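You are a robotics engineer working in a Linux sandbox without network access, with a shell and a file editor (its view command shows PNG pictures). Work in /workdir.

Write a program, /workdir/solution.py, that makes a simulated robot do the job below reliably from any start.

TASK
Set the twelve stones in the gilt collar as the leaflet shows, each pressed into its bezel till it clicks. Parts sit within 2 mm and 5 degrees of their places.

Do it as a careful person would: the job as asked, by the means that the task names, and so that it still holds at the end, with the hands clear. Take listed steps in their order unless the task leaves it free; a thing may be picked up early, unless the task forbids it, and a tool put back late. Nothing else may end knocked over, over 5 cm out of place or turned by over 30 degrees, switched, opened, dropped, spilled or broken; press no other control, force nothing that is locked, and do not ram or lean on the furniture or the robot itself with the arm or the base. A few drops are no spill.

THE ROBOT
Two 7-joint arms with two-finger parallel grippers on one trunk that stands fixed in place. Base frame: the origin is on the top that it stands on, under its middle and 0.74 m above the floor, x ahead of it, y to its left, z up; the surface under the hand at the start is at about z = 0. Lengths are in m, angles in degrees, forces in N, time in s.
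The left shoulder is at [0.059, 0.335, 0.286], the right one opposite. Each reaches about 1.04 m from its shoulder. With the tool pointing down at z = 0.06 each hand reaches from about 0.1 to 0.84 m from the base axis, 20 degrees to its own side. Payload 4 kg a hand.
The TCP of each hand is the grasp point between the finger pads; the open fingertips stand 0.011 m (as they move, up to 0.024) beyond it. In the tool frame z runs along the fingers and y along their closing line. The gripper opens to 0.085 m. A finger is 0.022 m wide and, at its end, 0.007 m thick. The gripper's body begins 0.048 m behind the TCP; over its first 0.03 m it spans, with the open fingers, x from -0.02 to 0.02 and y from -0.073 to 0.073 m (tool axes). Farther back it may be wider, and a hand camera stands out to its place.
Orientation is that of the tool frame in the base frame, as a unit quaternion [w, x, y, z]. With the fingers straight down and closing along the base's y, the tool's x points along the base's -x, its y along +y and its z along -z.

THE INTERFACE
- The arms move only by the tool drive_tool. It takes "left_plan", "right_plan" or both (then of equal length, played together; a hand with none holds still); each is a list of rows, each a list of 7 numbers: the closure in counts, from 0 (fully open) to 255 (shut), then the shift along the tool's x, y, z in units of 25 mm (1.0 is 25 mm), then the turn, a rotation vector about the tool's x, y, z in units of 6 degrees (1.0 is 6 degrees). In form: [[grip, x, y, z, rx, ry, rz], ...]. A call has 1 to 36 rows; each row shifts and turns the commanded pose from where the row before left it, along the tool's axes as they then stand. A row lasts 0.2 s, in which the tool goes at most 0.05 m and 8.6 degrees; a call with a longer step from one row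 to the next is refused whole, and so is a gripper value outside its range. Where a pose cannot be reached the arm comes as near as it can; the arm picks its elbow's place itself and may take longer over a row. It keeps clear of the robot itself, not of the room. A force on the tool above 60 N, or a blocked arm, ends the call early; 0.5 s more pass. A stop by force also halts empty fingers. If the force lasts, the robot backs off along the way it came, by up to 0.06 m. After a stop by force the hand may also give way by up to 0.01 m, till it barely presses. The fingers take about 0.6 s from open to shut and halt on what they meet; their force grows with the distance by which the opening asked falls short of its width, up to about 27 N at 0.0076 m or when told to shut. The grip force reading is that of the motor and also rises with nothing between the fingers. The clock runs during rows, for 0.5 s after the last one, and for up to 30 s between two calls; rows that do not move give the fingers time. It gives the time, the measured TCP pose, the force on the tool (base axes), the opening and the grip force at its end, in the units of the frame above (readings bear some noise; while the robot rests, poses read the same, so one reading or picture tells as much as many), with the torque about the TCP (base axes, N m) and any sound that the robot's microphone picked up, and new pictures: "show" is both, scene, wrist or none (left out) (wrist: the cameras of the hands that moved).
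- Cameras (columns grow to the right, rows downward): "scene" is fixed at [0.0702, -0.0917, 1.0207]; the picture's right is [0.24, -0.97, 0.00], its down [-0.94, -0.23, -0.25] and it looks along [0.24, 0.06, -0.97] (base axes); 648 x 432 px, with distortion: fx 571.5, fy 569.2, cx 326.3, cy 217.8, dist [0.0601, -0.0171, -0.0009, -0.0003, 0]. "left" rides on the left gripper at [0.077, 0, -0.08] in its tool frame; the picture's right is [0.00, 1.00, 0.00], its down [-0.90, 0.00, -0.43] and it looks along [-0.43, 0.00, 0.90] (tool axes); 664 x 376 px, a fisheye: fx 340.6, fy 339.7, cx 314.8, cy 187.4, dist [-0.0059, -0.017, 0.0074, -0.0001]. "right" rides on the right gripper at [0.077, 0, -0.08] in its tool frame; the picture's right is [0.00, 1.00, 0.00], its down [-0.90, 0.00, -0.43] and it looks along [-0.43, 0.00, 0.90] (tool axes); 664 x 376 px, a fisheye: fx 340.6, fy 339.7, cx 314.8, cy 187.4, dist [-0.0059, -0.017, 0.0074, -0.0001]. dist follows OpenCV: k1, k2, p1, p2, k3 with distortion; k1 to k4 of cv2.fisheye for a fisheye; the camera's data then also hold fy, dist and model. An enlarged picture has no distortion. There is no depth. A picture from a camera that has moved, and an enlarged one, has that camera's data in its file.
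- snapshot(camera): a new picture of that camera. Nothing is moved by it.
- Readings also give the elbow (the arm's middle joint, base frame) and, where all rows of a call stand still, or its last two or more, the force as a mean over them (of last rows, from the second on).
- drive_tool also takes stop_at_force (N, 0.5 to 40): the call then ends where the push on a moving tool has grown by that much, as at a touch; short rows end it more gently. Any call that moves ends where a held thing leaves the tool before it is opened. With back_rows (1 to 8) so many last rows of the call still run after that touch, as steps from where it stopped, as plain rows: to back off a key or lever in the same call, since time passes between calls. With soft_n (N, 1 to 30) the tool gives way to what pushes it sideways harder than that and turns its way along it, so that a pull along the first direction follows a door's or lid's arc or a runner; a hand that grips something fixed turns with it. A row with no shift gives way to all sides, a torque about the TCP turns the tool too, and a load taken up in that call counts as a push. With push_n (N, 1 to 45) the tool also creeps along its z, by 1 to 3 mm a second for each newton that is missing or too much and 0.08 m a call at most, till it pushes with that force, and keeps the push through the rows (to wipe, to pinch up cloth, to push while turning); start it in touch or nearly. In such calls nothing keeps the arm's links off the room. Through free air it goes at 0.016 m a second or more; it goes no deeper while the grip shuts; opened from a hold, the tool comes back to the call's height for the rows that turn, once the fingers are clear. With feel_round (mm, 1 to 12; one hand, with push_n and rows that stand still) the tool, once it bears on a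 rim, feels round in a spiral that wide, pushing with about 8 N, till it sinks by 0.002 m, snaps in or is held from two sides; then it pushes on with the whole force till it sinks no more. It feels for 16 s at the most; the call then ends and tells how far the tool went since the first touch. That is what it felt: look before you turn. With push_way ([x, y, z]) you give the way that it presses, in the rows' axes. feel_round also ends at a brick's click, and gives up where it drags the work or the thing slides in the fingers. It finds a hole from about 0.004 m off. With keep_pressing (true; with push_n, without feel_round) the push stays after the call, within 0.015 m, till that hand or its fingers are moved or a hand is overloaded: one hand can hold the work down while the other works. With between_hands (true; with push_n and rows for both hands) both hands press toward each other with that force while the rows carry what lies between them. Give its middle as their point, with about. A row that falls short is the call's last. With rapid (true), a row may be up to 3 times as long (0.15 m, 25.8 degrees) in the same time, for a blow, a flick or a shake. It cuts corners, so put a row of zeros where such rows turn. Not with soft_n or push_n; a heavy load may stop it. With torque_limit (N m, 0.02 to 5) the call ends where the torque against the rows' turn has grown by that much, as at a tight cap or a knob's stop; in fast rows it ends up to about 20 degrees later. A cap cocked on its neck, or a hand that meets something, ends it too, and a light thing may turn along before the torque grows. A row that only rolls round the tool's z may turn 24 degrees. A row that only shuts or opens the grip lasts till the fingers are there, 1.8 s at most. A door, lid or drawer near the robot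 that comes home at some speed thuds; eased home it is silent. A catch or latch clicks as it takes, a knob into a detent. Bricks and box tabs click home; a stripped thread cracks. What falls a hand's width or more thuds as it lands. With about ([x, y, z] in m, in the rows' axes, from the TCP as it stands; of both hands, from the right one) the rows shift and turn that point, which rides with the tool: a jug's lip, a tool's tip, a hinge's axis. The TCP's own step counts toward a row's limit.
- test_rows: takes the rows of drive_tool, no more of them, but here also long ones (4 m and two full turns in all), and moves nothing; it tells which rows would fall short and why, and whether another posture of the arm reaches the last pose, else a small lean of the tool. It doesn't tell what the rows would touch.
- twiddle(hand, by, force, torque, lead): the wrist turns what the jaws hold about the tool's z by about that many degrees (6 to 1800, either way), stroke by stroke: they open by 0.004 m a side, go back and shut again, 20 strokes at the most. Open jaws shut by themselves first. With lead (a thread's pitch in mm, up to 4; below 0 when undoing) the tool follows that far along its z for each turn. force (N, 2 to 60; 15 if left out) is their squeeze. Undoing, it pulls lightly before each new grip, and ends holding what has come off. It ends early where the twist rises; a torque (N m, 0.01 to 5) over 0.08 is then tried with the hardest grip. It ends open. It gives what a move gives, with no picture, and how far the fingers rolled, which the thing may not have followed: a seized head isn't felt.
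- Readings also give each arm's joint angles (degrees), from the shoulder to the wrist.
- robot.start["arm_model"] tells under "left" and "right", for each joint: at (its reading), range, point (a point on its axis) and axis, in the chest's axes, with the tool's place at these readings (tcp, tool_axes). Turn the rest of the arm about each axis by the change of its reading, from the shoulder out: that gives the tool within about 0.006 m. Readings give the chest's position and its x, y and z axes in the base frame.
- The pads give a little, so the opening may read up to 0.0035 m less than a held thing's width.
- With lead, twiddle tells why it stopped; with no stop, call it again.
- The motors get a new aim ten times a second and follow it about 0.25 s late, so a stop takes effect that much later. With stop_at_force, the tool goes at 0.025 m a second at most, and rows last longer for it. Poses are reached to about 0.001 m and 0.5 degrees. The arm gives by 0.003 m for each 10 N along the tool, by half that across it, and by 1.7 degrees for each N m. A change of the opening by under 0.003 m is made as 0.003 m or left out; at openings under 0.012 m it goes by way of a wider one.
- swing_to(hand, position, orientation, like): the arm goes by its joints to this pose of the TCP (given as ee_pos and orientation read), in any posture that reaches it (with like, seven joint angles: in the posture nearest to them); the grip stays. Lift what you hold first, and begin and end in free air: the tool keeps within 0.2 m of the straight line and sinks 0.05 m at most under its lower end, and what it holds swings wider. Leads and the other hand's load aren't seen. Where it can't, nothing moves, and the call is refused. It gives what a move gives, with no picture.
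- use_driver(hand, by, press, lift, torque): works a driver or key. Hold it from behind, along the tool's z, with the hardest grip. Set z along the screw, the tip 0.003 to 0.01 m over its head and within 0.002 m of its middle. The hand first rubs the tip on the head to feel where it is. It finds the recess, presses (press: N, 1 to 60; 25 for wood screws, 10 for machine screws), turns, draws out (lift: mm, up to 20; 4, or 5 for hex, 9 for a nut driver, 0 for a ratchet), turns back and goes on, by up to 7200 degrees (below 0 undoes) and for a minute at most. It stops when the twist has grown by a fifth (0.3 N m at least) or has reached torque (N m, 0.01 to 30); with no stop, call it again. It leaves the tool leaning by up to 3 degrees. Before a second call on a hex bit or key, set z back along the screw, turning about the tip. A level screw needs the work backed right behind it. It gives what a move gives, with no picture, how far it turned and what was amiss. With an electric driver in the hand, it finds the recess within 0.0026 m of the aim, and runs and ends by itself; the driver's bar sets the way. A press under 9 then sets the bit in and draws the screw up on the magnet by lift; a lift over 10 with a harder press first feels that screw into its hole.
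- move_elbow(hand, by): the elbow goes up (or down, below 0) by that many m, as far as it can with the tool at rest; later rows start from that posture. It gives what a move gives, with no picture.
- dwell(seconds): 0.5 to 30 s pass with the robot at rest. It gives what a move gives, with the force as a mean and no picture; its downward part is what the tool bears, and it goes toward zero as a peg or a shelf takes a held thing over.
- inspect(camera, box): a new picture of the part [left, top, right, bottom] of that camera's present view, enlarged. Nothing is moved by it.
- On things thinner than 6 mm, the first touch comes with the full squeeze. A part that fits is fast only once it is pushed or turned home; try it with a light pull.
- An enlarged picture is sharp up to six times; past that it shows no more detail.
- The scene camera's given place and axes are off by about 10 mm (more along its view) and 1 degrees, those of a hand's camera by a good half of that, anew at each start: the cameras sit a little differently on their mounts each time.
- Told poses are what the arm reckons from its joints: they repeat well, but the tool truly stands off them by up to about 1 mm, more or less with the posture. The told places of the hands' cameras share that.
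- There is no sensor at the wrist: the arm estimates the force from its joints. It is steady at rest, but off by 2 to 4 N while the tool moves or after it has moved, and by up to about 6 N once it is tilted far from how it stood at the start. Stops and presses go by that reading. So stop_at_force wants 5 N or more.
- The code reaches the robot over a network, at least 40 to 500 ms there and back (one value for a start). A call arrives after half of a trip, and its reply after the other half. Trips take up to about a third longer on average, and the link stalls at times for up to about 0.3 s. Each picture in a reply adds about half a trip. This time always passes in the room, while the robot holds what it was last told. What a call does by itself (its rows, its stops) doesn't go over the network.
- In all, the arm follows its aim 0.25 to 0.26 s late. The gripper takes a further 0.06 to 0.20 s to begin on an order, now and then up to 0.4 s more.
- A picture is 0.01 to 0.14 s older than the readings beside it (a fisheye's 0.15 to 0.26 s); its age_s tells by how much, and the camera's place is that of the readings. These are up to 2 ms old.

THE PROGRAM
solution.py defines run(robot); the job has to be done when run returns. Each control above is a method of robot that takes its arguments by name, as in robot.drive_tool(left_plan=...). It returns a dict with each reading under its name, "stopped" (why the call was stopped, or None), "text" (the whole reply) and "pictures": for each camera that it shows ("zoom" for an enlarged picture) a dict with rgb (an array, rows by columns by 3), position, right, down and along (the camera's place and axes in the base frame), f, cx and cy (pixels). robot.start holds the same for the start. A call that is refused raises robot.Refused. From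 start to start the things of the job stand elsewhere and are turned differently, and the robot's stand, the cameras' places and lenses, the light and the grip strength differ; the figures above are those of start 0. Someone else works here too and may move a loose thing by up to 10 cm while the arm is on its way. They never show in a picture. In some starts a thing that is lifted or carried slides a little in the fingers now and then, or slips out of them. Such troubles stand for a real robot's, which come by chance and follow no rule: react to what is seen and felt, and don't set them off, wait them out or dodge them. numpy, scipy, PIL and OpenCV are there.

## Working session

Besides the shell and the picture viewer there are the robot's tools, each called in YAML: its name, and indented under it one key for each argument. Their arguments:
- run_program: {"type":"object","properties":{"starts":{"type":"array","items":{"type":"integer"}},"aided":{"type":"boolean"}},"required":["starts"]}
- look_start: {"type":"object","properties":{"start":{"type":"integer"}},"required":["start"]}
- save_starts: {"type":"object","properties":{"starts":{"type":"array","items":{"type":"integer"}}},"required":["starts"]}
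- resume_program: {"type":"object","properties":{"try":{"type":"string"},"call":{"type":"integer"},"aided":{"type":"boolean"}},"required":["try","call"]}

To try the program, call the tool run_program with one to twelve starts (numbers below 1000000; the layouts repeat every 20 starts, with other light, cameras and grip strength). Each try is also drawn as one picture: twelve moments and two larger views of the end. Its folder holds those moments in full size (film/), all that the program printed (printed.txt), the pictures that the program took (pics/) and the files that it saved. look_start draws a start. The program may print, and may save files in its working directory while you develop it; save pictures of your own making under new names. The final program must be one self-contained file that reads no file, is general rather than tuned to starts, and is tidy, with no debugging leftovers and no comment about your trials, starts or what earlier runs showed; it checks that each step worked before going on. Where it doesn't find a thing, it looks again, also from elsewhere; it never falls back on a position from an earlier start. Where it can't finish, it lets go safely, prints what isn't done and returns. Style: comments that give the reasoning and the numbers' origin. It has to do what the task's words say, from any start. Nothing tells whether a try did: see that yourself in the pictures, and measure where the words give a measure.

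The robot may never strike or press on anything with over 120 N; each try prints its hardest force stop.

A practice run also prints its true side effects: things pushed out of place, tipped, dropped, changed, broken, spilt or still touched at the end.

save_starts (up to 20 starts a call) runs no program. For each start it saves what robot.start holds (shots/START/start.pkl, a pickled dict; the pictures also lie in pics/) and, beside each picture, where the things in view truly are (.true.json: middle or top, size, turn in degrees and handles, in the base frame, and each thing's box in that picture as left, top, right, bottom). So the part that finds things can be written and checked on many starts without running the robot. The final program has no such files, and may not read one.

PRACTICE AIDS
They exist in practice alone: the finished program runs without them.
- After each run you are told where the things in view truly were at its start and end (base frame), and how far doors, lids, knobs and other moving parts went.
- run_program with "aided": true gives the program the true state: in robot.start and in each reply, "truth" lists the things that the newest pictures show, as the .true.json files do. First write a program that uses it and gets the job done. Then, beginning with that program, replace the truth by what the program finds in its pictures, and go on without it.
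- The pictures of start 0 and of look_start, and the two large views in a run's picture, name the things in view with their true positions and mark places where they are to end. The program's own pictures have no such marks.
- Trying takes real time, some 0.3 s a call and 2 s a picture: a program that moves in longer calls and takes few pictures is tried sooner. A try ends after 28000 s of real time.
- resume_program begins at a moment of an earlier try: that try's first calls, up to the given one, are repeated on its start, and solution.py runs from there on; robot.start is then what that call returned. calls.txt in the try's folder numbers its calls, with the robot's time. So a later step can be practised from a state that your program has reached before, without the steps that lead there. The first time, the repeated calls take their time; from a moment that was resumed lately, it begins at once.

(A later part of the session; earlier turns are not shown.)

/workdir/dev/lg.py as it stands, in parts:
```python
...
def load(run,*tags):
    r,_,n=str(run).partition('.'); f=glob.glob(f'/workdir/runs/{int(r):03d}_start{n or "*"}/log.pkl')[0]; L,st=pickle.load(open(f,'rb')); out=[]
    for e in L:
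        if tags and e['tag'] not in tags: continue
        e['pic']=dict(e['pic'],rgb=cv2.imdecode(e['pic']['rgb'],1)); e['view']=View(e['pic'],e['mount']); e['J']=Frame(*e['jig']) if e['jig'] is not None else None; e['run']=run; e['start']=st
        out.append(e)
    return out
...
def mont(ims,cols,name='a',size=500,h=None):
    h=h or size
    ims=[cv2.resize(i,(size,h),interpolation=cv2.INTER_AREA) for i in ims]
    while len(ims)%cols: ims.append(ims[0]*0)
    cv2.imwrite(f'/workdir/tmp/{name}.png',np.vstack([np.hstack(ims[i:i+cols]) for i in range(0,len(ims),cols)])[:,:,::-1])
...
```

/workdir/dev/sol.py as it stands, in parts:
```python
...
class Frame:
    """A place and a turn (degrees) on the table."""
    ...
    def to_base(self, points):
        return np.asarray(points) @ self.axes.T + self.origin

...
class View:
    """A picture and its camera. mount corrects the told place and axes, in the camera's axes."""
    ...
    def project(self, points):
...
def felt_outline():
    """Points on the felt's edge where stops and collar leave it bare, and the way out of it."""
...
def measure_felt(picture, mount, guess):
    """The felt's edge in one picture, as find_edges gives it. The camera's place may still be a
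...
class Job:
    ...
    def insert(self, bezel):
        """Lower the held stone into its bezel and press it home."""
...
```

```bash
cd /workdir; cat > tmp/c2.py <<'E'
import sys; sys.path.insert(0,'/workdir/dev')
from lg import *
M=pickle.load(open('/workdir/tmp/mounts.pkl','rb'))
outline,_=felt_outline()
def mk(pic,m):
    o=View.__new__(View); o.picture=pic; told=np.array([pic['right'],pic['down'],pic['along']]).T
    o.origin=np.array(pic['position'])+told@m[:3]; o.axes=told@Rotation.from_rotvec(m[3:]).as_matrix(); return o
S={}
for (run,hand),m in M.items():
    E=[e for e in load(run,'calibrate') if e['hand']==hand]
    sights=[]
    for e in E:
        ed=measure_felt(e['pic'],m,E[-1]['J'])
        if ed is not None: sights.append((dict(e['pic'],rgb=e['pic']['rgb'][:1,:1]),ed,e['p'],e['R'],e['q'][hand]))
    S[run,hand]=sights,E[-1]['J']
    J=Frame(*E[-1]['J'].values[:2],round(E[-1]['J'].yaw/15)*15)
    print(run,hand,J.values)
    for pic,(found,px,ac),p,R,q in sights:
        v=mk(pic,m)
        def f(x): return ((v.project(J.to_base(Rotation.from_rotvec(x[3:]).apply(outline)+x[:3]))[found]-px)*ac).sum(1)
        r=least_squares(f,np.zeros(6),loss='soft_l1',f_scale=.5,x_scale=.01)
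        print('   ',r.x*1000,'%.2f'%np.median(abs(r.fun)),found.mean().round(2),'age',pic.get('age_s'),np.degrees(q).round())
pickle.dump(S,open('/workdir/tmp/sights.pkl','wb'))
E
python3 tmp/c2.py
```

```text
10.5 right [ 0.384 -0.009  0.   ]
    [-0.128  0.124  1.703  0.191 -3.806 -1.057] 0.10 1.0 age 0.176 [ 17.  34. -42.  88.  16.  71. 119.]
    [-0.129  0.147  1.544 -1.445 -2.168 -0.578] 0.14 1.0 age 0.19 [ 33.  31. -24.  93.  14.  60.  58.]
    [-0.19  -0.285  1.75  -3.768  0.322  1.465] 0.17 1.0 age 0.19 [ 18.  10. -20. 123. -13.  25.  32.]
    [-0.028 -0.172  1.997 -0.292 -0.467  0.521] 0.18 0.96 age 0.184 [ 51.  27.  10.  95.  -2.  55. -32.]
10.6 right [ 0.383 -0.059  0.   ]
    [-0.487  0.287  4.008  7.107 -2.245 -3.141] 0.16 0.93 age 0.211 [  6.  46. -50.  74.  18.  87. 127.]
    [-0.05   0.612  2.071  2.866 -5.172 -0.107] 0.15 0.97 age 0.19 [ 23.  28. -32. 100.  18.  57.  57.]
    [ 0.031  0.043  3.137 -1.82  -2.382 -2.122] 0.16 0.99 age 0.215 [ -0.   7. -31. 127. -19.  26.  44.]
    [ 0.672 -0.898  2.535 -4.066 -1.785 -0.466] 0.17 0.93 age 0.195 [ 38.  23.  -2. 101.   4.  52. -32.]
10.6 left [ 0.383 -0.06   0.   ]
    [ 0.065 -0.994  1.835  3.483  5.899  3.975] 0.19 1.0 age 0.242 [ 26.  48. -34.  62.   9.  88. 125.]
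    [ 0.498  0.071  1.878 -0.382  5.362  3.657] 0.10 1.0 age 0.228 [ 45.  36. -16.  82.  10.  64.  57.]
    [ 0.637  0.274  1.746 -3.097  0.992  6.469] 0.14 1.0 age 0.236 [ 39.  15.  -8. 116.  -8.  25.  20.]
    [ 0.598 -0.214  2.431 -3.876 -3.584  1.568] 0.14 0.95 age 0.252 [ 60.  33.  16.  84.  -6.  60. -34.]
10.7 right [ 0.385 -0.01   0.   ]
    [-0.867  0.251  2.436  3.4   -1.796  1.945] 0.18 1.0 age 0.233 [ 16.  33. -43.  90.  16.  70. 118.]
    [-1.53   0.01   1.855  1.673  2.76   1.43 ] 0.10 1.0 age 0.221 [ 33.  31. -25.  94.  15.  59.  57.]
    [ 0.482  0.406  1.687  1.685 -2.586 -3.834] 0.03 1.0 age 0.24 [ 18.  10. -21. 123. -13.  25.  32.]
    [ 0.282  0.752 -0.065  3.308  0.71   3.236] 0.15 1.0 age 0.244 [ 51.  27.  10.  95.  -2.  55. -34.]
10.8 right [ 0.384 -0.01   0.   ]
    [ 0.144  0.091  3.437  3.488 -0.559 -2.735] 0.17 0.97 age 0.259 [ 53.  39.  30.  76. -26.  89. 160.]
    [ 1.38   0.767  2.259  6.974 -4.672 -1.124] 0.12 1.0 age 0.255 [ 79.  34.  47.  96. -27.  63.  96.]
    [ -0.285  -0.634   3.67    3.285  -4.808 -11.032] 0.06 1.0 age 0.255 [ 87.  13.  61. 124. -45.  35.  66.]
    [ 0.059 -0.18   3.485 -0.57  -4.959 -0.396] 0.18 0.96 age 0.235 [ 87.  43.  73.  96. -43.  69.   8.]
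10.8 left [ 0.384 -0.011  0.   ]
    [ 0.348  0.318  2.683 -0.51  -1.853 -1.335] 0.12 1.0 age 0.226 [ 30.  31. -23.  87.   6.  70. 125.]
    [-0.91  -0.118  2.244  0.272  0.484 -2.666] 0.13 1.0 age 0.209 [45. 31. -8. 90.  5. 60. 65.]
    [-0.409  1.041  1.789  1.676  1.536 -2.796] 0.16 1.0 age 0.205 [ 38.  11.  -2. 121. -19.  26.  36.]
    [ 0.032  0.62   1.738 -1.222  1.22  -2.3  ] 0.18 0.95 age 0.218 [ 62.  29.  24.  92. -10.  57. -27.]
10.9 right [ 0.384 -0.06   0.   ]
    [-0.02  -0.409  1.905 -0.951 -2.57  -0.287] 0.18 1.0 age 0.252 [ -3.  42. -71.  96.  33.  75. 106.]
    [-0.501 -0.484  1.572 -1.3    1.534 -0.523] 0.11 1.0 age 0.234 [ 12.  34. -51.  99.  29.  61.  47.]
    [-0.701 -0.085  1.938 -1.362  2.19   1.493] 0.11 1.0 age 0.249 [-20.  11. -55. 126.  -5.  26.  32.]
    [-0.07   0.416  1.749  2.008  0.022  0.566] 0.11 0.96 age 0.255 [ 27.  24. -18. 101.  12.  53. -40.]
10.10 right [0.333 0.04  0.   ]
    [-0.338 -0.267  0.374 -0.45  -0.946 -0.387] 0.11 1.0 age 0.212 [ 53.  26.  -1.  92.  -6.  67. 128.]
    [ 0.559  0.475  1.2   -1.582 -0.2    0.589] 0.11 1.0 age 0.233 [66. 30. 13. 91. -8. 60. 69.]
    [ 0.048  0.293  0.389 -3.072  6.025 -1.47 ] 0.07 1.0 age 0.211 [ 70.   8.  23. 124. -20.  24.  29.]
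    [ 0.033 -0.248  1.222  0.922  4.157  1.476] 0.17 0.96 age 0.232 [ 80.  31.  41.  95. -20.  58. -23.]
10.10 left [0.334 0.041 0.   ]
    [-0.06   0.542  1.568  2.695  2.028  2.943] 0.10 0.93 age 0.182 [  0.  49. -70.  86.  27.  84. 108.]
    [ 0.327  0.7    1.6    2.349 -0.061  3.614] 0.16 1.0 age 0.197 [ -6.  48. -87. 111.  51.  74. 142.]
    [-0.634 -0.139  1.515 -2.163  0.113  2.246] 0.18 1.0 age 0.173 [-21.   6. -61. 130. -10.  23.  29.]
    [ 0.605  0.094  1.839  1.049 -3.022  3.27 ] 0.12 0.97 age 0.199 [ 27.  22. -25. 105.  16.  52. -50.]
10.11 right [ 0.282 -0.01   0.   ]
    [ 0.191  0.302  0.769  1.336 -5.356 -0.497] 0.15 0.9 age 0.191 [ 16.  36. -47.  90.   9.  74. 118.]
    [-0.265 -0.389  0.463 -4.608 -1.839  1.411] 0.11 1.0 age 0.194 [ 40.  25. -28. 104.  14.  55.  45.]
    [ 0.024  0.04   1.43  -5.     2.903 -1.268] 0.11 1.0 age 0.194 [ 28.   0. -24. 133.  -8.  22.  15.]
    [-0.125 -0.096  0.79  -1.471  5.657  0.648] 0.13 0.95 age 0.174 [ 47.  19. -10. 107.   9.  51. -53.]
10.11 left [ 0.283 -0.01   0.   ]
    [-0.057  0.42   0.577  0.372 -3.576 -0.61 ] 0.16 1.0 age 0.156 [ 17.  22. -50. 103.  16.  54.  19.]
    [ 0.649  0.93   0.488 -1.435  1.736 -1.468] 0.11 1.0 age 0.184 [  9.  33. -67.  98.  22.  68.  70.]
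    [-0.388 -0.58   1.508  5.659 -2.264 -3.06 ] 0.18 0.95 age 0.162 [ 74.  21.  23. 105.  -6.  52. -38.]
    [-0.019  0.216  1.085 -4.592  0.424 -1.137] 0.13 1.0 age 0.187 [ 49.  18.  -5.  99.  -9.  65. 102.]
    [-0.72  -0.163  1.579  7.724 -0.89  -3.645] 0.18 0.94 age 0.165 [ 76.  22.  26. 104.  -8.  52. -37.]
    [ 0.802  0.666  0.447 -2.804 -0.188 -0.358] 0.16 1.0 age 0.157 [ 40.  30.  -7.  88. -11.  76. 138.]
    [ 0.302  0.354  1.235 -2.285  2.366 -0.556] 0.06 0.93 age 0.186 [ 39.  30.  -8.  88. -11.  76. 137.]
    [ 0.216  0.557  0.604 -2.842  0.099 -0.157] 0.13 1.0 age 0.172 [ 46.  19. -10.  98.  -7.  65.  99.]
    [-1.342  0.282  0.563  9.12  -0.162 -3.145] 0.17 0.94 age 0.172 [ 72.  21.  21. 105.  -5.  52. -39.]
    [ 0.07   0.076  1.118 -0.611 -3.105 -0.566] 0.10 1.0 age 0.18 [ 57.  15.   4. 105.  -9.  53.  43.]
10.12 right [0.334 0.04  0.   ]
    [-0.54  -0.255  1.504  3.103 -3.815  0.596] 0.12 0.92 age 0.225 [ 19.  36. -52.  90.  22.  71. 106.]
    [-0.414 -0.189  1.351 -1.765 -2.65   1.031] 0.10 1.0 age 0.204 [ 36.  33. -32.  92.  19.  61.  46.]
    [-0.391  0.388  1.486 -2.83   0.429 -0.187] 0.16 0.97 age 0.207 [ 29.  10. -24. 123.   1.  23.   8.]
    [-0.416 -0.101  1.346 -0.197  2.391  1.623] 0.12 0.99 age 0.21 [ 52.  27.  -2.  94.   5.  56. -47.]
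9.1 right [ 0.283 -0.01   0.   ]
    [-0.318  0.388  0.781 -1.866 -0.203  0.43 ] 0.18 1.0 age 0.164 [ 65.  30.  36.  93. -27.  81. 158.]
    [-0.206  0.64   0.832  1.131  3.429  0.581] 0.12 0.99 age 0.176 [ 96.  28.  51. 105. -26.  59.  86.]
    [ 0.681  0.231  0.818  2.677  4.229 -1.79 ] 0.13 1.0 age 0.182 [112.  20.  74. 118. -32.  48.  40.]
    [-1.397  0.422  1.632  5.488  1.852 -2.702] 0.05 0.95 age 0.166 [106.  39.  82. 109. -41.  65.  -0.]
9.1 left [ 0.284 -0.011  0.   ]
    [ 0.566  0.003  2.676 -0.215 -3.376 -0.836] 0.14 1.0 age 0.228 [ 39.  30.  -9.  89. -10.  76. 137.]
    [-1.54   0.697  1.686 -0.234  2.222 -2.46 ] 0.13 1.0 age 0.22 [ 65.  24.   5. 102.  -3.  55.  62.]
    [-0.359  0.673  3.03   0.025 -1.169 -3.297] 0.18 1.0 age 0.226 [ 68.   2.  13. 132.  -6.  22.  10.]
    [ 0.421  0.241  1.966 -3.766 -3.798 -3.026] 0.19 0.96 age 0.226 [ 78.  22.  30. 104.  -9.  53. -39.]
9.2 right [0.384 0.089 0.   ]
    [ 0.107 -0.272  0.947  2.56  -0.39   0.363] 0.11 1.0 age 0.204 [ 50.  36.  -2.  75.  -5.  75. 130.]
    [-0.382 -0.338  0.769  0.266 -2.815  1.171] 0.18 1.0 age 0.203 [64. 39. 14. 75. -9. 67. 71.]
    [-0.444 -0.118  1.073 -3.315 -1.804 -0.403] 0.18 1.0 age 0.198 [ 66.  17.  22. 113. -27.  29.  36.]
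    [ 0.091  0.496  1.413 -1.127 -1.554  1.239] 0.17 0.95 age 0.2 [ 77.  40.  44.  80. -27.  66. -20.]
9.3 right [ 0.334 -0.059  0.   ]
    [-0.748  0.098  1.295  0.844 -4.153 -0.118] 0.19 1.0 age 0.242 [  76.   53.   84.   91.  -49.  105. -168.]
    [-0.832  0.109  1.249  4.35  -3.862 -1.267] 0.11 1.0 age 0.216 [  98.   37.   85.  116.  -40.   66. -115.]
    [ 0.117 -0.83   1.148  4.509  2.617  2.03 ] 0.11 1.0 age 0.239 [107.  43.  72.  97. -16.  72. -94.]
    [-0.427 -0.233  1.011  2.181  1.811 -0.408] 0.16 1.0 age 0.237 [ 82.  23.  52. 109. -18.  53. -32.]
9.3 left [ 0.332 -0.06   0.   ]
    [-0.152 -0.289  2.312  1.292  5.264  1.023] 0.12 1.0 age 0.191 [ 24.  39. -52.  86.  23.  72. 102.]
    [-0.421  0.124  1.205  6.559  2.857  0.573] 0.14 1.0 age 0.194 [ 15.  42. -65.  98.  41.  68. 148.]
    [-0.003  0.257  1.677 -0.437 -3.066 -0.852] 0.17 1.0 age 0.165 [ 35.  12. -21. 120.   5.  24.   1.]
    [ 0.727  0.224  1.856  2.963 -5.558 -0.175] 0.19 0.96 age 0.189 [ 56.  29.   2.  90.   3.  57. -46.]
9.4 right [ 0.283 -0.009  0.   ]
    [-0.246 -0.388  1.084  2.126 -2.922 -0.282] 0.16 0.93 age 0.174 [ 12.  41. -54.  87.  15.  77. 114.]
    [-0.141 -0.631  1.193  3.051 -2.074 -1.166] 0.11 1.0 age 0.186 [  7.  33. -70. 113.  36.  60. 146.]
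    [ 0.008  0.12   0.68  -0.23   2.103  1.928] 0.14 1.0 age 0.188 [  9.   1. -43. 132.  -7.  22.  14.]
    [ 0.157 -0.098  1.02   1.903 -0.725  0.259] 0.15 0.95 age 0.175 [ 21.  26. -47. 106.  28.  56. -71.]
9.4 left [ 0.283 -0.01   0.   ]
    [-0.03   0.342  1.226 -0.284  3.53  -0.262] 0.11 0.98 age 0.235 [ 10.  45. -64.  87.  22.  79. 106.]
    [0.509 0.471 1.33  2.806 2.673 0.133] 0.15 1.0 age 0.21 [  6.  42. -79. 110.  45.  68. 138.]
    [-0.366  0.059  1.392 -0.292 -0.225  0.495] 0.19 1.0 age 0.239 [ 12.   4. -44. 130.   2.  22.   3.]
    [ 0.093 -0.525  1.434  3.131 -0.797 -0.983] 0.14 0.98 age 0.221 [ 43.  22. -19. 103.  14.  53. -59.]
```

```bash
cd /workdir; cat > tmp/c3.py <<'E'
import sys; sys.path.insert(0,'/workdir/dev')
from lg import *
import time
M=pickle.load(open('/workdir/tmp/mounts.pkl','rb')); S=pickle.load(open('/workdir/tmp/sights.pkl','rb'))
def fit(sights,jig,scale=1,st=.5e-3,sr=3e-3,dz=0):
    outline=felt_outline()[0]*[scale,scale,1]+[0,0,dz]
    def misfit(x):
        jig=Frame(*x[6:9]); sl=x[9:].reshape(-1,6); off=[]
        for (pic,(found,px,ac),*_),s in zip(sights,sl):
            o=((View(pic,x[:6]).project(jig.to_base(Rotation.from_rotvec(s[3:]).apply(outline[found])+s[:3]))-px)*ac).sum(1)
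            off.append(np.arctan(o/.6)*.6/.5)
        return np.concatenate(off+[x[:3]/.004,x[3:6]/.008,(sl/([st]*3+[sr]*3)).ravel()])
    r=least_squares(misfit,np.r_[np.zeros(6),jig.values,np.zeros(6*len(sights))],x_scale=[.01]*8+[1]+[.01]*6*len(sights))
    return r.x[:6],r.x[6:9]
for kw in ({},dict(scale=1.005),dict(dz=.0015),dict(scale=1.005,st=.3e-3),dict(scale=1.005,st=1e-3),dict(scale=1.005,sr=6e-3)):
    D=[];Y=[];t=time.time()
    for k,(s,J) in S.items():
        m,j=fit(s[:4],J,**kw); D.append((m-M[k])*1000); Y.append(j[2])
    D=np.array(D); print(kw,'mean',D.mean(0),'sd',D.std(0),'max',abs(D).max(0),'yaw sd',np.std(Y),(time.time()-t)/len(S))
E
python3 tmp/c3.py
```

```text
{} mean [ 0.126 -0.305  1.565  0.06  -0.638  1.   ] sd [0.817 0.944 0.671 2.664 2.409 4.675] max [ 1.602  1.946  3.062  4.772  6.215 11.686] yaw sd 0.2583120845001588 0.11588873361286364
{'scale': 1.005} mean [ 0.127 -0.312  0.125  0.056 -0.638  0.991] sd [0.822 0.939 0.68  2.666 2.407 4.67 ] max [ 1.639  1.958  1.639  4.776  6.212 11.663] yaw sd 0.25775518026109634 0.12843770729868034
{'dz': 0.0015} mean [ 0.115  0.106  0.138  0.166 -0.635  1.015] sd [0.819 0.947 0.67  2.674 2.436 4.733] max [ 1.597  1.85   1.63   4.723  6.301 11.838] yaw sd 0.2640735602812427 0.11602287543447394
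{'scale': 1.005, 'st': 0.0003} mean [ 0.065 -0.377  0.121 -0.139 -0.445  0.535] sd [0.872 0.915 0.678 2.609 2.445 5.748] max [ 1.875  2.012  1.636  4.565  5.509 15.034] yaw sd 0.3086826903159305 0.11434127155103181
{'scale': 1.005, 'st': 0.001} mean [ 0.16  -0.272  0.139  0.144 -0.733  1.218] sd [0.816 0.966 0.685 2.699 2.465 4.322] max [ 1.658  1.934  1.629  4.874  6.718 10.017] yaw sd 0.2466060024211858 0.12039727913705926
{'scale': 1.005, 'sr': 0.006} mean [ 0.133 -0.33   0.123 -0.01  -0.677  1.338] sd [0.864 0.99  0.678 2.841 2.506 5.413] max [ 1.523  1.905  1.637  5.341  6.621 12.234] yaw sd 0.3024910419636352 0.11055946350097656
```

```bash
cd /workdir; python3 - <<'E'
import json,glob
for s in (7,8,14):
  seen=set()
  for f in sorted(glob.glob(f'/workdir/shots/{s}/pics/*.true.json')):
    for t in json.load(open(f))['things']:
        if 'stone' not in t['name'] and t['name'] not in seen: seen.add(t['name']); print(s,{k:v for k,v in t.items() if k!='box'})
E
grep -n -B12 -A12 "0.0143" runs/010_start7/printed.txt | head -60 | cut -c1-220
```

```text
7 {'name': 'leaflet', 'centre': [0.65, 0.077, 0.133], 'size': [0.42, 0.193, 0.265], 'yaw': -91.0, 'tilt': 0, 'foot_top_z': [0.0, 0.265]}
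7 {'name': 'gilt collar', 'centre': [0.383, -0.01, 0.019], 'size': [0.21, 0.213, 0.008], 'yaw': -90.0, 'tilt': 0, 'foot_top_z': [0.015, 0.023]}
7 {'name': 'green bead stock jar', 'centre': [0.68, 0.37, 0.054], 'size': [0.07, 0.07, 0.108], 'yaw': -94.0, 'tilt': 0, 'foot_top_z': [0.0, 0.108]}
8 {'name': 'gilt collar', 'centre': [0.383, -0.01, 0.019], 'size': [0.21, 0.213, 0.008], 'yaw': -90.0, 'tilt': 0, 'foot_top_z': [0.015, 0.023]}
8 {'name': 'leaflet', 'centre': [0.646, 0.02, 0.133], 'size': [0.42, 0.193, 0.265], 'yaw': -91.0, 'tilt': 0, 'foot_top_z': [0.0, 0.265]}
8 {'name': 'scrap tray', 'centre': [0.39, -0.49, 0.012], 'size': [0.11, 0.08, 0.024], 'yaw': -90.0, 'tilt': 0, 'foot_top_z': [0.0, 0.024]}
8 {'name': 'brass finial', 'centre': [0.36, -0.69, 0.158], 'size': [0.024, 0.024, 0.024], 'yaw': -90.0, 'tilt': 0, 'foot_top_z': [0.146, 0.17]}
14 {'name': 'leaflet', 'centre': [0.444, -0.19, 0.133], 'size': [0.42, 0.193, 0.265], 'yaw': -134.0, 'tilt': 0, 'foot_top_z': [0.0, 0.265]}
14 {'name': 'gilt collar', 'centre': [0.264, 0.005, 0.019], 'size': [0.21, 0.213, 0.008], 'yaw': -135.0, 'tilt': 0, 'foot_top_z': [0.015, 0.023]}
14 {'name': 'green bead stock jar', 'centre': [0.742, 0.063, 0.054], 'size': [0.07, 0.07, 0.108], 'yaw': -140.0, 'tilt': 0, 'foot_top_z': [0.0, 0.108]}
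151-160 251 insert/press/rest r 8 {'push_n': 15} [0.3784 0.0643 0.0493] F [-1.7, -0.6, 15.3] w 0.018 36.8 q [55, 44, 6, 94, -6, 43, -16]  
152-   > height_of 1.4
153-161 253 insert/press/rest r 8 {'push_n': 25} [0.3784 0.0642 0.0485] F [-4.9, -5.9, 24.1] w 0.018 36.7 q [55, 44, 6, 93, -6, 43, -16]  HEARD snap
154-162 254 fill/insert/press r 2  [0.3784 0.0642 0.0485] F [-2.2, -2.5, 12.8] w 0.018 36.7 q [55, 44, 6, 93, -6, 43, -16]  
155-163 256 insert/open_to/rest r 1  [0.3783 0.0641 0.0484] F [0.2, 1.0, 0.8] w 0.0236 0.1 q [55, 44, 6, 93, -6, 43, -16]  
156-164 256 insert/rise/move r 2  [0.3778 0.0634 0.083 ] F [-0.1, 1.2, -1.7] w 0.0236 0.0 q [54, 41, 6, 92, -5, 48, -16]  
157-   > choose ('white', array([ 0.19  , -0.0803,  0.    ]), 'right')
158-165 259 pick/open_to/rest r 1  [0.3778 0.0634 0.0829] F [-0.3, 1.5, -1.4] w 0.0276 0.0 q [54, 41, 6, 92, -5, 48, -16]  
159-167 262 reach/reach/go r 11  [ 0.1891 -0.0795  0.0749] F [0.8, 1.7, -0.6] w 0.0276 0.1 q [79, 23, 21, 136, -20, 24, -71]  
160-   > stones_in [('white', [186, -84, 0])]
161-170 265 reach/reach/go r 3  [ 0.1777 -0.0739  0.0749] F [2.9, 1.7, -0.3] w 0.0276 0.0 q [85, 23, 26, 136, -24, 24, -84]  
162-171 268 fill/pick/move r 10 {'stop_at_force': 8} [ 0.1776 -0.0742  0.0292] F [0.4, 0.8, 0.2] w 0.0276 0.1 q [76, 31, 14, 138, -33, 14, -77]  
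163:172 269 pick/shut/rest r 1  [ 0.1776 -0.0742  0.0293] F [0.3, 0.9, 1.0] w 0.0143 37.2 q [76, 31, 14, 138, -33, 14, -77]  
164:173 270 fill/pick/move r 3  [ 0.1785 -0.0742  0.0765] F [-0.5, 0.3, -0.2] w 0.0143 36.4 q [85, 23, 26, 136, -24, 25, -84]  
165:175 273 reach/reach/go r 9  [ 0.3178 -0.0703  0.0756] F [-2.0, 1.2, -0.8] w 0.0143 36.9 q [70, 32, 35, 121, -31, 36, -89]  
166-Trying again: the white stone does not sit straight in the fingers.
167:178 276 reach/reach/go r 6  [ 0.2137 -0.0326  0.075 ] F [0.4, 0.9, -1.1] w 0.0143 36.4 q [89, 30, 36, 126, -32, 33, -105]  
168:179 277 empty_hand/put_down/move r 2  [ 0.2141 -0.0328  0.037 ] F [0.3, 0.9, 0.5] w 0.0143 36.6 q [83, 34, 29, 128, -38, 26, -99]  
169:180 279 empty_hand/put_down/move r 8 {'stop_at_force': 5} [ 0.2142 -0.0329  0.0293] F [-0.1, 1.2, 1.4] w 0.0143 36.0 q [82, 36, 27, 128, -40, 25, -98] STOP stopped in row 8 (right hand): the force on the tool changed
170-181 280 put_down/open_to/rest r 1  [ 0.2142 -0.0328  0.0292] F [-0.1, 1.3, 1.0] w 0.0273 0.0 q [82, 36, 27, 128, -40, 25, -98]  
171-182 281 empty_hand/put_down/move r 3  [ 0.2132 -0.0333  0.0752] F [0.6, 1.1, -0.7] w 0.0273 0.1 q [89, 29, 36, 127, -32, 32, -105]  
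172-   > choose ('white', array([0.4207, 0.1747, 0.    ]), 'right')
173-183 283 pick/open_to/rest r 1  [ 0.2134 -0.0333  0.075 ] F [0.7, 1.1, -0.8] w 0.0273 0.2 q [89, 29, 36, 127, -32, 32, -105]  
174-185 287 reach/reach/go r 11  [0.42   0.1757 0.0745] F [-0.9, 0.8, -1.1] w 0.0273 0.1 q [63, 55, 19, 64, -17, 64, -59]  
175-   > stones_in [('white', [421, 173, 0])]
176-188 290 reach/reach/go r 3  [0.4213 0.1727 0.0767] F [0.9, 2.8, -0.1] w 0.0273 0.1 q [63, 55, 19, 64, -17, 64, -59]  
177-189 292 fill/pick/move r 10 {'stop_at_force': 8} [0.4219 0.1728 0.0305] F [-0.4, 0.3, 0.5] w 0.0273 0.1 q [62, 58, 18, 66, -18, 59, -58]  
178-190 293 pick/shut/rest r 1  [0.422  0.1728 0.0303] F [-0.5, 0.3, 0.6] w 0.0149 36.4 q [62, 58, 18, 66, -18, 59, -58]  
179-191 294 fill/pick/move r 3  [0.4209 0.1722 0.0761] F [-0.6, 0.8, -1.2] w 0.0149 36.7 q [63, 55, 18, 64, -17, 63, -59]  
180-193 299 reach/reach/go r 15  [ 0.3099 -0.0789  0.0765] F [-0.3, 2.7, -1.8] w 0.0149 37.2 q [58, 28, 18, 123, -16, 31, -44]  
181-   > fit_bezel (array([ 2.5, -6. ]), 0.06, 'held', array([-0.6483,  2.6001, 30.291 ]))
--
272-286 437 reach/reach/go r 3  [ 0.0589 -0.7106  0.4182] F [0.0, 1.6, -1.1] w 0.0195 0.1 q [34, -32, 83, 77, 32, 104, -123]  
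273-287 438 go/arrive/rest r 3  [ 0.0588 -0.7101  0.4183] F [0.4, 1.4, -0.6] w 0.0195 0.0 q [33, -31, 83, 78, 32, 104, -123]  
274-288 439 calibrate/open_to/rest l 1  [0.0602 0.7099 0.4199] F [-0.1, 0.4, -0.1] w 0.0853 0.1 q [-66, 9, 30, 76, -4, 95, 95]  
275-290 447 reach/reach/go l 32  [ 0.359  -0.0091  0.21  ] F [-0.6, 1.6, 0.8] w 0.0853 0.1 q [15, 39, -52, 86, 24, 74, 114]  
276-   > measure_felt 1.0
277-   > fit_mount (array([ 0.0061,  0.7204, -3.4264, 12.7623, -8.9306, -1.3807]), array([ 0.3863, -0.0093, -0.3872]), 0.14231372426695632)
278-293 451 reach/reach/go l 11  [ 0.3666 -0.0427  0.1793] F [0.8, 1.1, 1.5] w 0.0853 0.1 q [30, 34, -32, 90, 20, 62, 53]  
279-   > measure_felt 1.0
280-   > fit_mount (array([-0.7501,  0.1027, -3.8225, 14.1293, -9.303 , -2.46  ]), array([ 0.3851, -0.0101, -0.3863]), 0.1457316361189595)
281-296 455 reach/reach/go l 11  [0.3689 0.0195 0.2102] F [-0.9, -0.3, 0.3] w 0.0853 0.1 q [16, 13, -27, 120, -5, 25, 23]  
282-   > measure_felt 0.9895833333333334
283-   > fit_mount (array([-0.4546,  1.7056, -4.0099, 20.4405, -6.9734, -6.5984]), array([ 0.3843, -0.0092, -0.1099]), 0.47890008468849826)
284:299 459 reach/reach/go l 9  [ 0.4119 -0.0143  0.1919] F [0.8, -0.2, 0.4] w 0.0853 0.0 q [47, 28, 1, 92, 3, 56, -37]  
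285-   > measure_felt 0.9375
286-   > fit_mount (array([-0.3986,  0.5609, -4.0455, 17.4429, -6.6845, -7.1083]), array([ 0.3841, -0.0092, -0.0838]), 0.4024428514360893)
287:301 461 pick/open_to/rest l 1  [ 0.412  -0.0143  0.1919] F [0.7, -0.2, 0.3] w 0.0276 0.0 q [47, 28, 1, 92, 3, 56, -37]  
288-303 465 reach/reach/go l 11  [ 0.2302 -0.1912  0.0763] F [-0.8, 1.0, -1.0] w 0.0276 0.0 q [70, 46, -2, 82, 2, 52, -59]  
289-   > stones_in [('white', [231, -190, 0])]
290-306 468 reach/reach/go l 3  [ 0.2315 -0.1901  0.0758] F [-0.5, 0.9, -0.7] w 0.0276 0.1 q [70, 46, -2, 83, 2, 52, -58]  
291-307 470 fill/pick/move l 10 {'stop_at_force': 8} [ 0.2317 -0.1898  0.029 ] F [-0.3, -0.2, 1.9] w 0.0276 0.1 q [70, 50, -2, 84, 2, 46, -58]  
292-308 471 pick/shut/rest l 1  [ 0.2318 -0.1899  0.0302] F [-0.3, 0.3, 0.6] w 0.0149 36.8 q [70, 50, -2, 84, 2, 46, -58]  
293-309 472 fill/pick/move l 3  [ 0.2314 -0.1899  0.0762] F [1.3, -0.7, -2.0] w 0.0149 37.0 q [70, 46, -3, 83, 2, 52, -58]  
294-311 477 reach/reach/go l 15  [0.3181 0.0556 0.0772] F [0.0, -0.1, -0.4] w 0.0149 37.0 q [59, 30, 17, 118, -15, 34, -92]  
295-   > fit_bezel (array([-0.35,  0.65]), 0.69, 'held', array([ 1.1604, -0.1146, 30.2074]))
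296-313 478 _run_code/fill/insert l 3  [0.3218 0.0641 0.0573] F [-0.6, -0.3, 0.5] w 0.0149 36.6 q [57, 32, 15, 120, -16, 30, -89]  
297-314 481 fill/insert/move l 10 {'stop_at_force': 6} [0.3222 0.0638 0.0504] F [0.5, 0.8, 1.5] w 0.0149 36.5 q [56, 33, 15, 120, -17, 29, -89] STOP stopped in row 10 (left hand): the force on the tool changed by as much
298-   > height_of 1.6
299-315 483 insert/press/rest l 8 {'push_n': 15} [0.3222 0.0637 0.05  ] F [-1.6, 3.4, 15.3] w 0.0149 37.2 q [56, 33, 15, 120, -17, 29, -89]  
```

```bash
cd /workdir; cat > tmp/e1.py <<'E'
import sys; sys.path.insert(0,'/workdir/dev')
from lg import *
for run in sys.argv[1:]:
    E=load(run)
    for hand in ('right','left'):
        s=E[0]['start']['pictures'][hand]['rgb']
        row=['start %3d %.2f'%(np.median(s),(s.min(-1)>=250).mean())]
        for tag in ('calibrate','look_from','look_again','see_bezel'):
            a=[(np.percentile(e['pic']['rgb'],75),(e['pic']['rgb'].max(-1)>=252).mean()) for e in E if e['hand']==hand and e['tag']==tag]
            if a: a=np.array(a); row.append('%s %3d-%3d sat %.2f'%(tag[:9],a[:,0].min(),a[:,0].max(),a[:,1].max()))
        print(run,hand[0],' | '.join(row))
E
python3 tmp/e1.py 10.5 10.6 10.7 10.8 10.9 10.10 10.11 10.12 9.1 9.2 9.3 9.4
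python3 - <<'E'
import sys; sys.path.insert(0,'/workdir/dev')
from lg import *
E=[e for e in load('10.11') if e['hand']=='left']
print([e['tag'] for e in E])
ims=[E[0]['start']['pictures']['left']['rgb'],E[0]['start']['pictures']['right']['rgb']]+[e['pic']['rgb'] for e in E[:10]]
mont(ims,4,'a',400)
E
```

```text
10.5 r start 179 0.08 | calibrate 210-235 sat 0.22 | look_from 205-234 sat 0.16 | look_agai 133-216 sat 0.03 | see_bezel 128-190 sat 0.15
10.5 l start 162 0.02 | calibrate 176-236 sat 0.19 | look_agai 235-235 sat 0.13 | see_bezel 167-167 sat 0.10
10.6 r start 126 0.00 | calibrate 151-168 sat 0.07 | look_from 169-176 sat 0.00 | look_agai 100-158 sat 0.00 | see_bezel 106-173 sat 0.03
10.6 l start 109 0.00 | calibrate 135-137 sat 0.00 | look_agai  94-140 sat 0.00 | see_bezel 101-114 sat 0.00
10.7 r start 168 0.01 | calibrate 202-221 sat 0.13 | look_from 201-216 sat 0.04 | look_agai 131-214 sat 0.00 | see_bezel 135-204 sat 0.21
10.7 l start 125 0.00 | calibrate 170-210 sat 0.12 | look_agai 164-164 sat 0.00 | see_bezel 123-123 sat 0.00
10.8 r start 127 0.00 | calibrate 163-187 sat 0.10 | look_from 169-204 sat 0.03
10.8 l start  95 0.00 | calibrate 133-146 sat 0.00 | look_agai  84-146 sat 0.00 | see_bezel  84-132 sat 0.00
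10.9 r start 134 0.00 | calibrate 182-206 sat 0.08 | look_from 188-214 sat 0.03 | look_agai 111-187 sat 0.00 | see_bezel 120-180 sat 0.07
10.9 l start 131 0.00 | calibrate 153-161 sat 0.00 | look_agai 120-189 sat 0.00 | see_bezel 116-166 sat 0.00
10.10 r start 116 0.00 | calibrate 143-163 sat 0.05 | look_from 154-169 sat 0.02 | look_agai  96-160 sat 0.00 | see_bezel 105-174 sat 0.08
10.10 l start 104 0.00 | calibrate 139-156 sat 0.07 | look_agai 103-145 sat 0.00 | see_bezel  96-111 sat 0.00
10.11 r start 124 0.00 | calibrate 146-152 sat 0.00 | look_from 151-164 sat 0.01 | look_agai  91-161 sat 0.00 | see_bezel  95-163 sat 0.03
10.11 l start 254 0.55 | calibrate 255-255 sat 0.78
10.12 r start 155 0.00 | calibrate 163-176 sat 0.00 | look_from 163-205 sat 0.02 | look_agai 103-169 sat 0.00 | see_bezel 118-183 sat 0.01
10.12 l start 118 0.00 | calibrate 186-192 sat 0.17 | look_agai 122-161 sat 0.04 | see_bezel 129-177 sat 0.11
9.1 r start 157 0.00 | calibrate 175-196 sat 0.09 | look_from 155-230 sat 0.03 | look_agai 118-158 sat 0.00 | see_bezel 125-213 sat 0.30
9.1 l start 110 0.00 | calibrate 136-159 sat 0.00 | look_agai  88-152 sat 0.00 | see_bezel 101-118 sat 0.00
9.2 r start 151 0.01 | calibrate 165-204 sat 0.15 | look_from 186-232 sat 0.24 | look_agai 126-202 sat 0.01 | see_bezel 128-188 sat 0.11
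9.2 l start 121 0.00 | calibrate 194-205 sat 0.19 | look_agai 212-212 sat 0.02 | see_bezel 139-139 sat 0.13
9.3 r start 140 0.00 | calibrate 167-179 sat 0.09 | look_from 166-177 sat 0.02 | look_agai 105-178 sat 0.00 | see_bezel 115-169 sat 0.11
9.3 l start 126 0.00 | calibrate 164-186 sat 0.08 | look_agai 111-162 sat 0.00 | see_bezel 119-139 sat 0.10
9.4 r start 152 0.00 | calibrate 149-175 sat 0.08 | look_from 168-189 sat 0.02 | look_agai 106-175 sat 0.00 | see_bezel 117-142 sat 0.05
9.4 l start 119 0.00 | calibrate 149-166 sat 0.03 | look_agai 103-158 sat 0.00 | see_bezel 126-138 sat 0.04
['calibrate', 'calibrate', 'calibrate', 'calibrate', 'calibrate', 'calibrate', 'calibrate', 'calibrate', 'calibrate', 'calibrate', 'calibrate', 'calibrate', 'calibrate', 'calibrate', 'calibrate', 'calibrate', 'calibrate', 'calibrate', 'calibrate', 'calibrate', 'calibrate', 'calibrate', 'calibrate', 'calibrate', 'calibrate', 'calibrate', 'calibrate', 'calibrate', 'calibrate', 'calibrate', 'calibrate', 'calibrate', 'calibrate', 'calibrate', 'calibrate', 'calibrate', 'calibrate', 'calibrate', 'calibrate', 'calibrate', 'calibrate', 'calibrate', 'calibrate', 'calibrate', 'calibrate', 'calibrate', 'calibrate', 'calibrate', 'calibrate', 'calibrate', 'calibrate', 'calibrate', 'calibrate', 'calibrate', 'calibrate', 'calibrate', 'calibrate', 'calibrate', 'calibrate', 'calibrate', 'calibrate', 'calibrate', 'calibrate', 'calibrate', 'calibrate', 'calibrate', 'calibrate', 'calibrate', 'calibrate', 'calibrate']
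```

View /workdir/tmp/a.png

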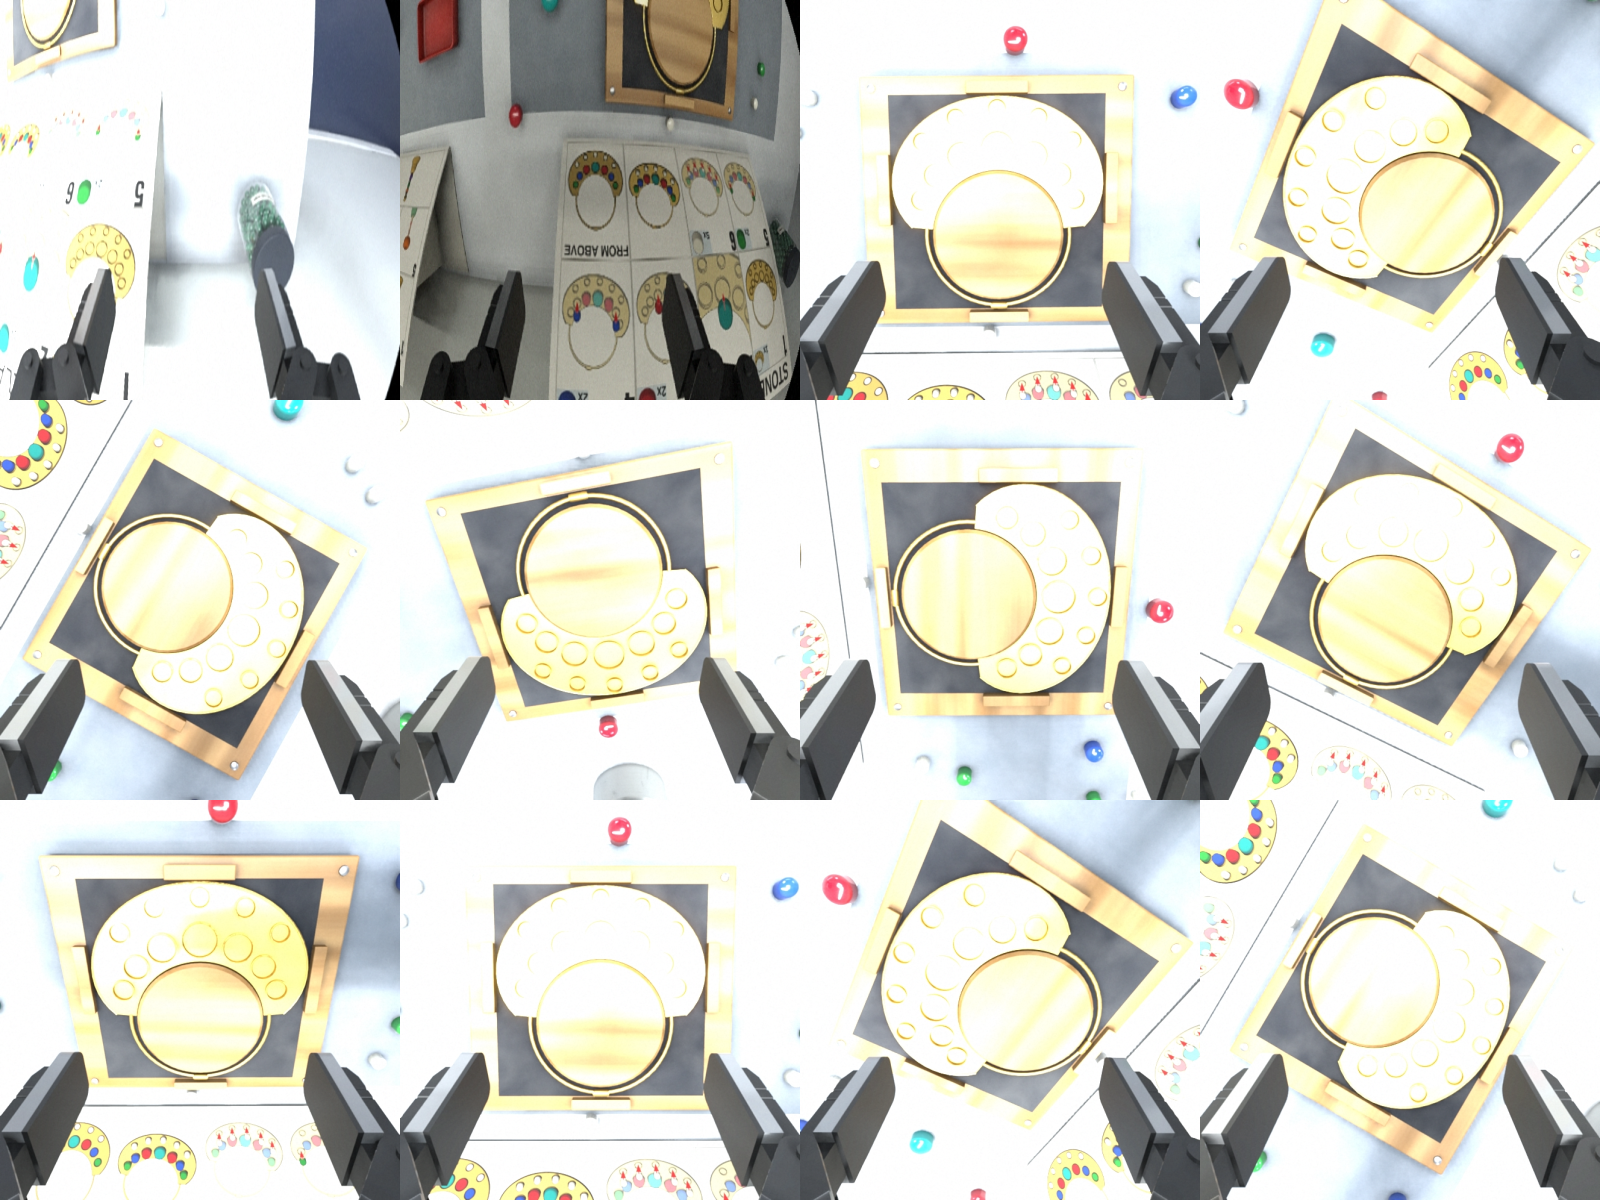

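save_starts:
  starts: [1000,1001,1002,1003,1004,1005,1006,1007,1008,1009,1010,1011,1012,1013,1014,1015,1016,1017,1018,1019]

```text
shots/1000: start.pkl, pics/000_scene.true.json, pics/000_right.true.json, pics/000_left.true.json
shots/1001: start.pkl, pics/000_scene.true.json, pics/000_right.true.json, pics/000_left.true.json
shots/1002: start.pkl, pics/000_scene.true.json, pics/000_right.true.json, pics/000_left.true.json
shots/1003: start.pkl, pics/000_scene.true.json, pics/000_right.true.json, pics/000_left.true.json
shots/1004: start.pkl, pics/000_scene.true.json, pics/000_right.true.json, pics/000_left.true.json
shots/1005: start.pkl, pics/000_scene.true.json, pics/000_right.true.json, pics/000_left.true.json
shots/1006: start.pkl, pics/000_scene.true.json, pics/000_right.true.json, pics/000_left.true.json
shots/1007: start.pkl, pics/000_scene.true.json, pics/000_right.true.json, pics/000_left.true.json
shots/1008: start.pkl, pics/000_scene.true.json, pics/000_right.true.json, pics/000_left.true.json
shots/1009: start.pkl, pics/000_scene.true.json, pics/000_right.true.json, pics/000_left.true.json
shots/1010: start.pkl, pics/000_scene.true.json, pics/000_right.true.json, pics/000_left.true.json
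shots/1011: start.pkl, pics/000_scene.true.json, pics/000_right.true.json, pics/000_left.true.json
shots/1012: start.pkl, pics/000_scene.true.json, pics/000_right.true.json, pics/000_left.true.json
shots/1013: start.pkl, pics/000_scene.true.json, pics/000_right.true.json, pics/000_left.true.json
start 1014: the simulator could not run this start; take another
shots/1015: start.pkl, pics/000_scene.true.json, pics/000_right.true.json, pics/000_left.true.json
shots/1016: start.pkl, pics/000_scene.true.json, pics/000_right.true.json, pics/000_left.true.json
shots/1017: start.pkl, pics/000_scene.true.json, pics/000_right.true.json, pics/000_left.true.json
shots/1018: start.pkl, pics/000_scene.true.json, pics/000_right.true.json, pics/000_left.true.json
shots/1019: start.pkl, pics/000_scene.true.json, pics/000_right.true.json, pics/000_left.true.json
```

save_starts:
  starts: [1020,1021,1022,1023,1024,1025,1026,1027,1028,1029,1030,1031,1032,1033,1034,1035,1036,1037,1038,1039]

```text
shots/1020: start.pkl, pics/000_scene.true.json, pics/000_right.true.json, pics/000_left.true.json
shots/1021: start.pkl, pics/000_scene.true.json, pics/000_right.true.json, pics/000_left.true.json
shots/1022: start.pkl, pics/000_scene.true.json, pics/000_right.true.json, pics/000_left.true.json
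shots/1023: start.pkl, pics/000_scene.true.json, pics/000_right.true.json, pics/000_left.true.json
shots/1024: start.pkl, pics/000_scene.true.json, pics/000_right.true.json, pics/000_left.true.json
shots/1025: start.pkl, pics/000_scene.true.json, pics/000_right.true.json, pics/000_left.true.json
shots/1026: start.pkl, pics/000_scene.true.json, pics/000_right.true.json, pics/000_left.true.json
shots/1027: start.pkl, pics/000_scene.true.json, pics/000_right.true.json, pics/000_left.true.json
shots/1028: start.pkl, pics/000_scene.true.json, pics/000_right.true.json, pics/000_left.true.json
shots/1029: start.pkl, pics/000_scene.true.json, pics/000_right.true.json, pics/000_left.true.json
shots/1030: start.pkl, pics/000_scene.true.json, pics/000_right.true.json, pics/000_left.true.json
shots/1031: start.pkl, pics/000_scene.true.json, pics/000_right.true.json, pics/000_left.true.json
shots/1032: start.pkl, pics/000_scene.true.json, pics/000_right.true.json, pics/000_left.true.json
shots/1033: start.pkl, pics/000_scene.true.json, pics/000_right.true.json, pics/000_left.true.json
shots/1034: start.pkl, pics/000_scene.true.json, pics/000_right.true.json, pics/000_left.true.json
shots/1035: start.pkl, pics/000_scene.true.json, pics/000_right.true.json, pics/000_left.true.json
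shots/1036: start.pkl, pics/000_scene.true.json, pics/000_right.true.json, pics/000_left.true.json
shots/1037: start.pkl, pics/000_scene.true.json, pics/000_right.true.json, pics/000_left.true.json
shots/1038: start.pkl, pics/000_scene.true.json, pics/000_right.true.json, pics/000_left.true.json
shots/1039: start.pkl, pics/000_scene.true.json, pics/000_right.true.json, pics/000_left.true.json
```

save_starts:
  starts: [1040,1041,1042,1043,1044,1045,1046,1047,1048,1049,1050,1051,1052,1053,1054,1055,1056,1057,1058,1059]

```text
shots/1040: start.pkl, pics/000_scene.true.json, pics/000_right.true.json, pics/000_left.true.json
shots/1041: start.pkl, pics/000_scene.true.json, pics/000_right.true.json, pics/000_left.true.json
shots/1042: start.pkl, pics/000_scene.true.json, pics/000_right.true.json, pics/000_left.true.json
shots/1043: start.pkl, pics/000_scene.true.json, pics/000_right.true.json, pics/000_left.true.json
shots/1044: start.pkl, pics/000_scene.true.json, pics/000_right.true.json, pics/000_left.true.json
shots/1045: start.pkl, pics/000_scene.true.json, pics/000_right.true.json, pics/000_left.true.json
shots/1046: start.pkl, pics/000_scene.true.json, pics/000_right.true.json, pics/000_left.true.json
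shots/1047: start.pkl, pics/000_scene.true.json, pics/000_right.true.json, pics/000_left.true.json
shots/1048: start.pkl, pics/000_scene.true.json, pics/000_right.true.json, pics/000_left.true.json
shots/1049: start.pkl, pics/000_scene.true.json, pics/000_right.true.json, pics/000_left.true.json
shots/1050: start.pkl, pics/000_scene.true.json, pics/000_right.true.json, pics/000_left.true.json
shots/1051: start.pkl, pics/000_scene.true.json, pics/000_right.true.json, pics/000_left.true.json
shots/1052: start.pkl, pics/000_scene.true.json, pics/000_right.true.json, pics/000_left.true.json
shots/1053: start.pkl, pics/000_scene.true.json, pics/000_right.true.json, pics/000_left.true.json
shots/1054: start.pkl, pics/000_scene.true.json, pics/000_right.true.json, pics/000_left.true.json
shots/1055: start.pkl, pics/000_scene.true.json, pics/000_right.true.json, pics/000_left.true.json
shots/1056: start.pkl, pics/000_scene.true.json, pics/000_right.true.json, pics/000_left.true.json
shots/1057: start.pkl, pics/000_scene.true.json, pics/000_right.true.json, pics/000_left.true.json
shots/1058: start.pkl, pics/000_scene.true.json, pics/000_right.true.json, pics/000_left.true.json
shots/1059: start.pkl, pics/000_scene.true.json, pics/000_right.true.json, pics/000_left.true.json
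```

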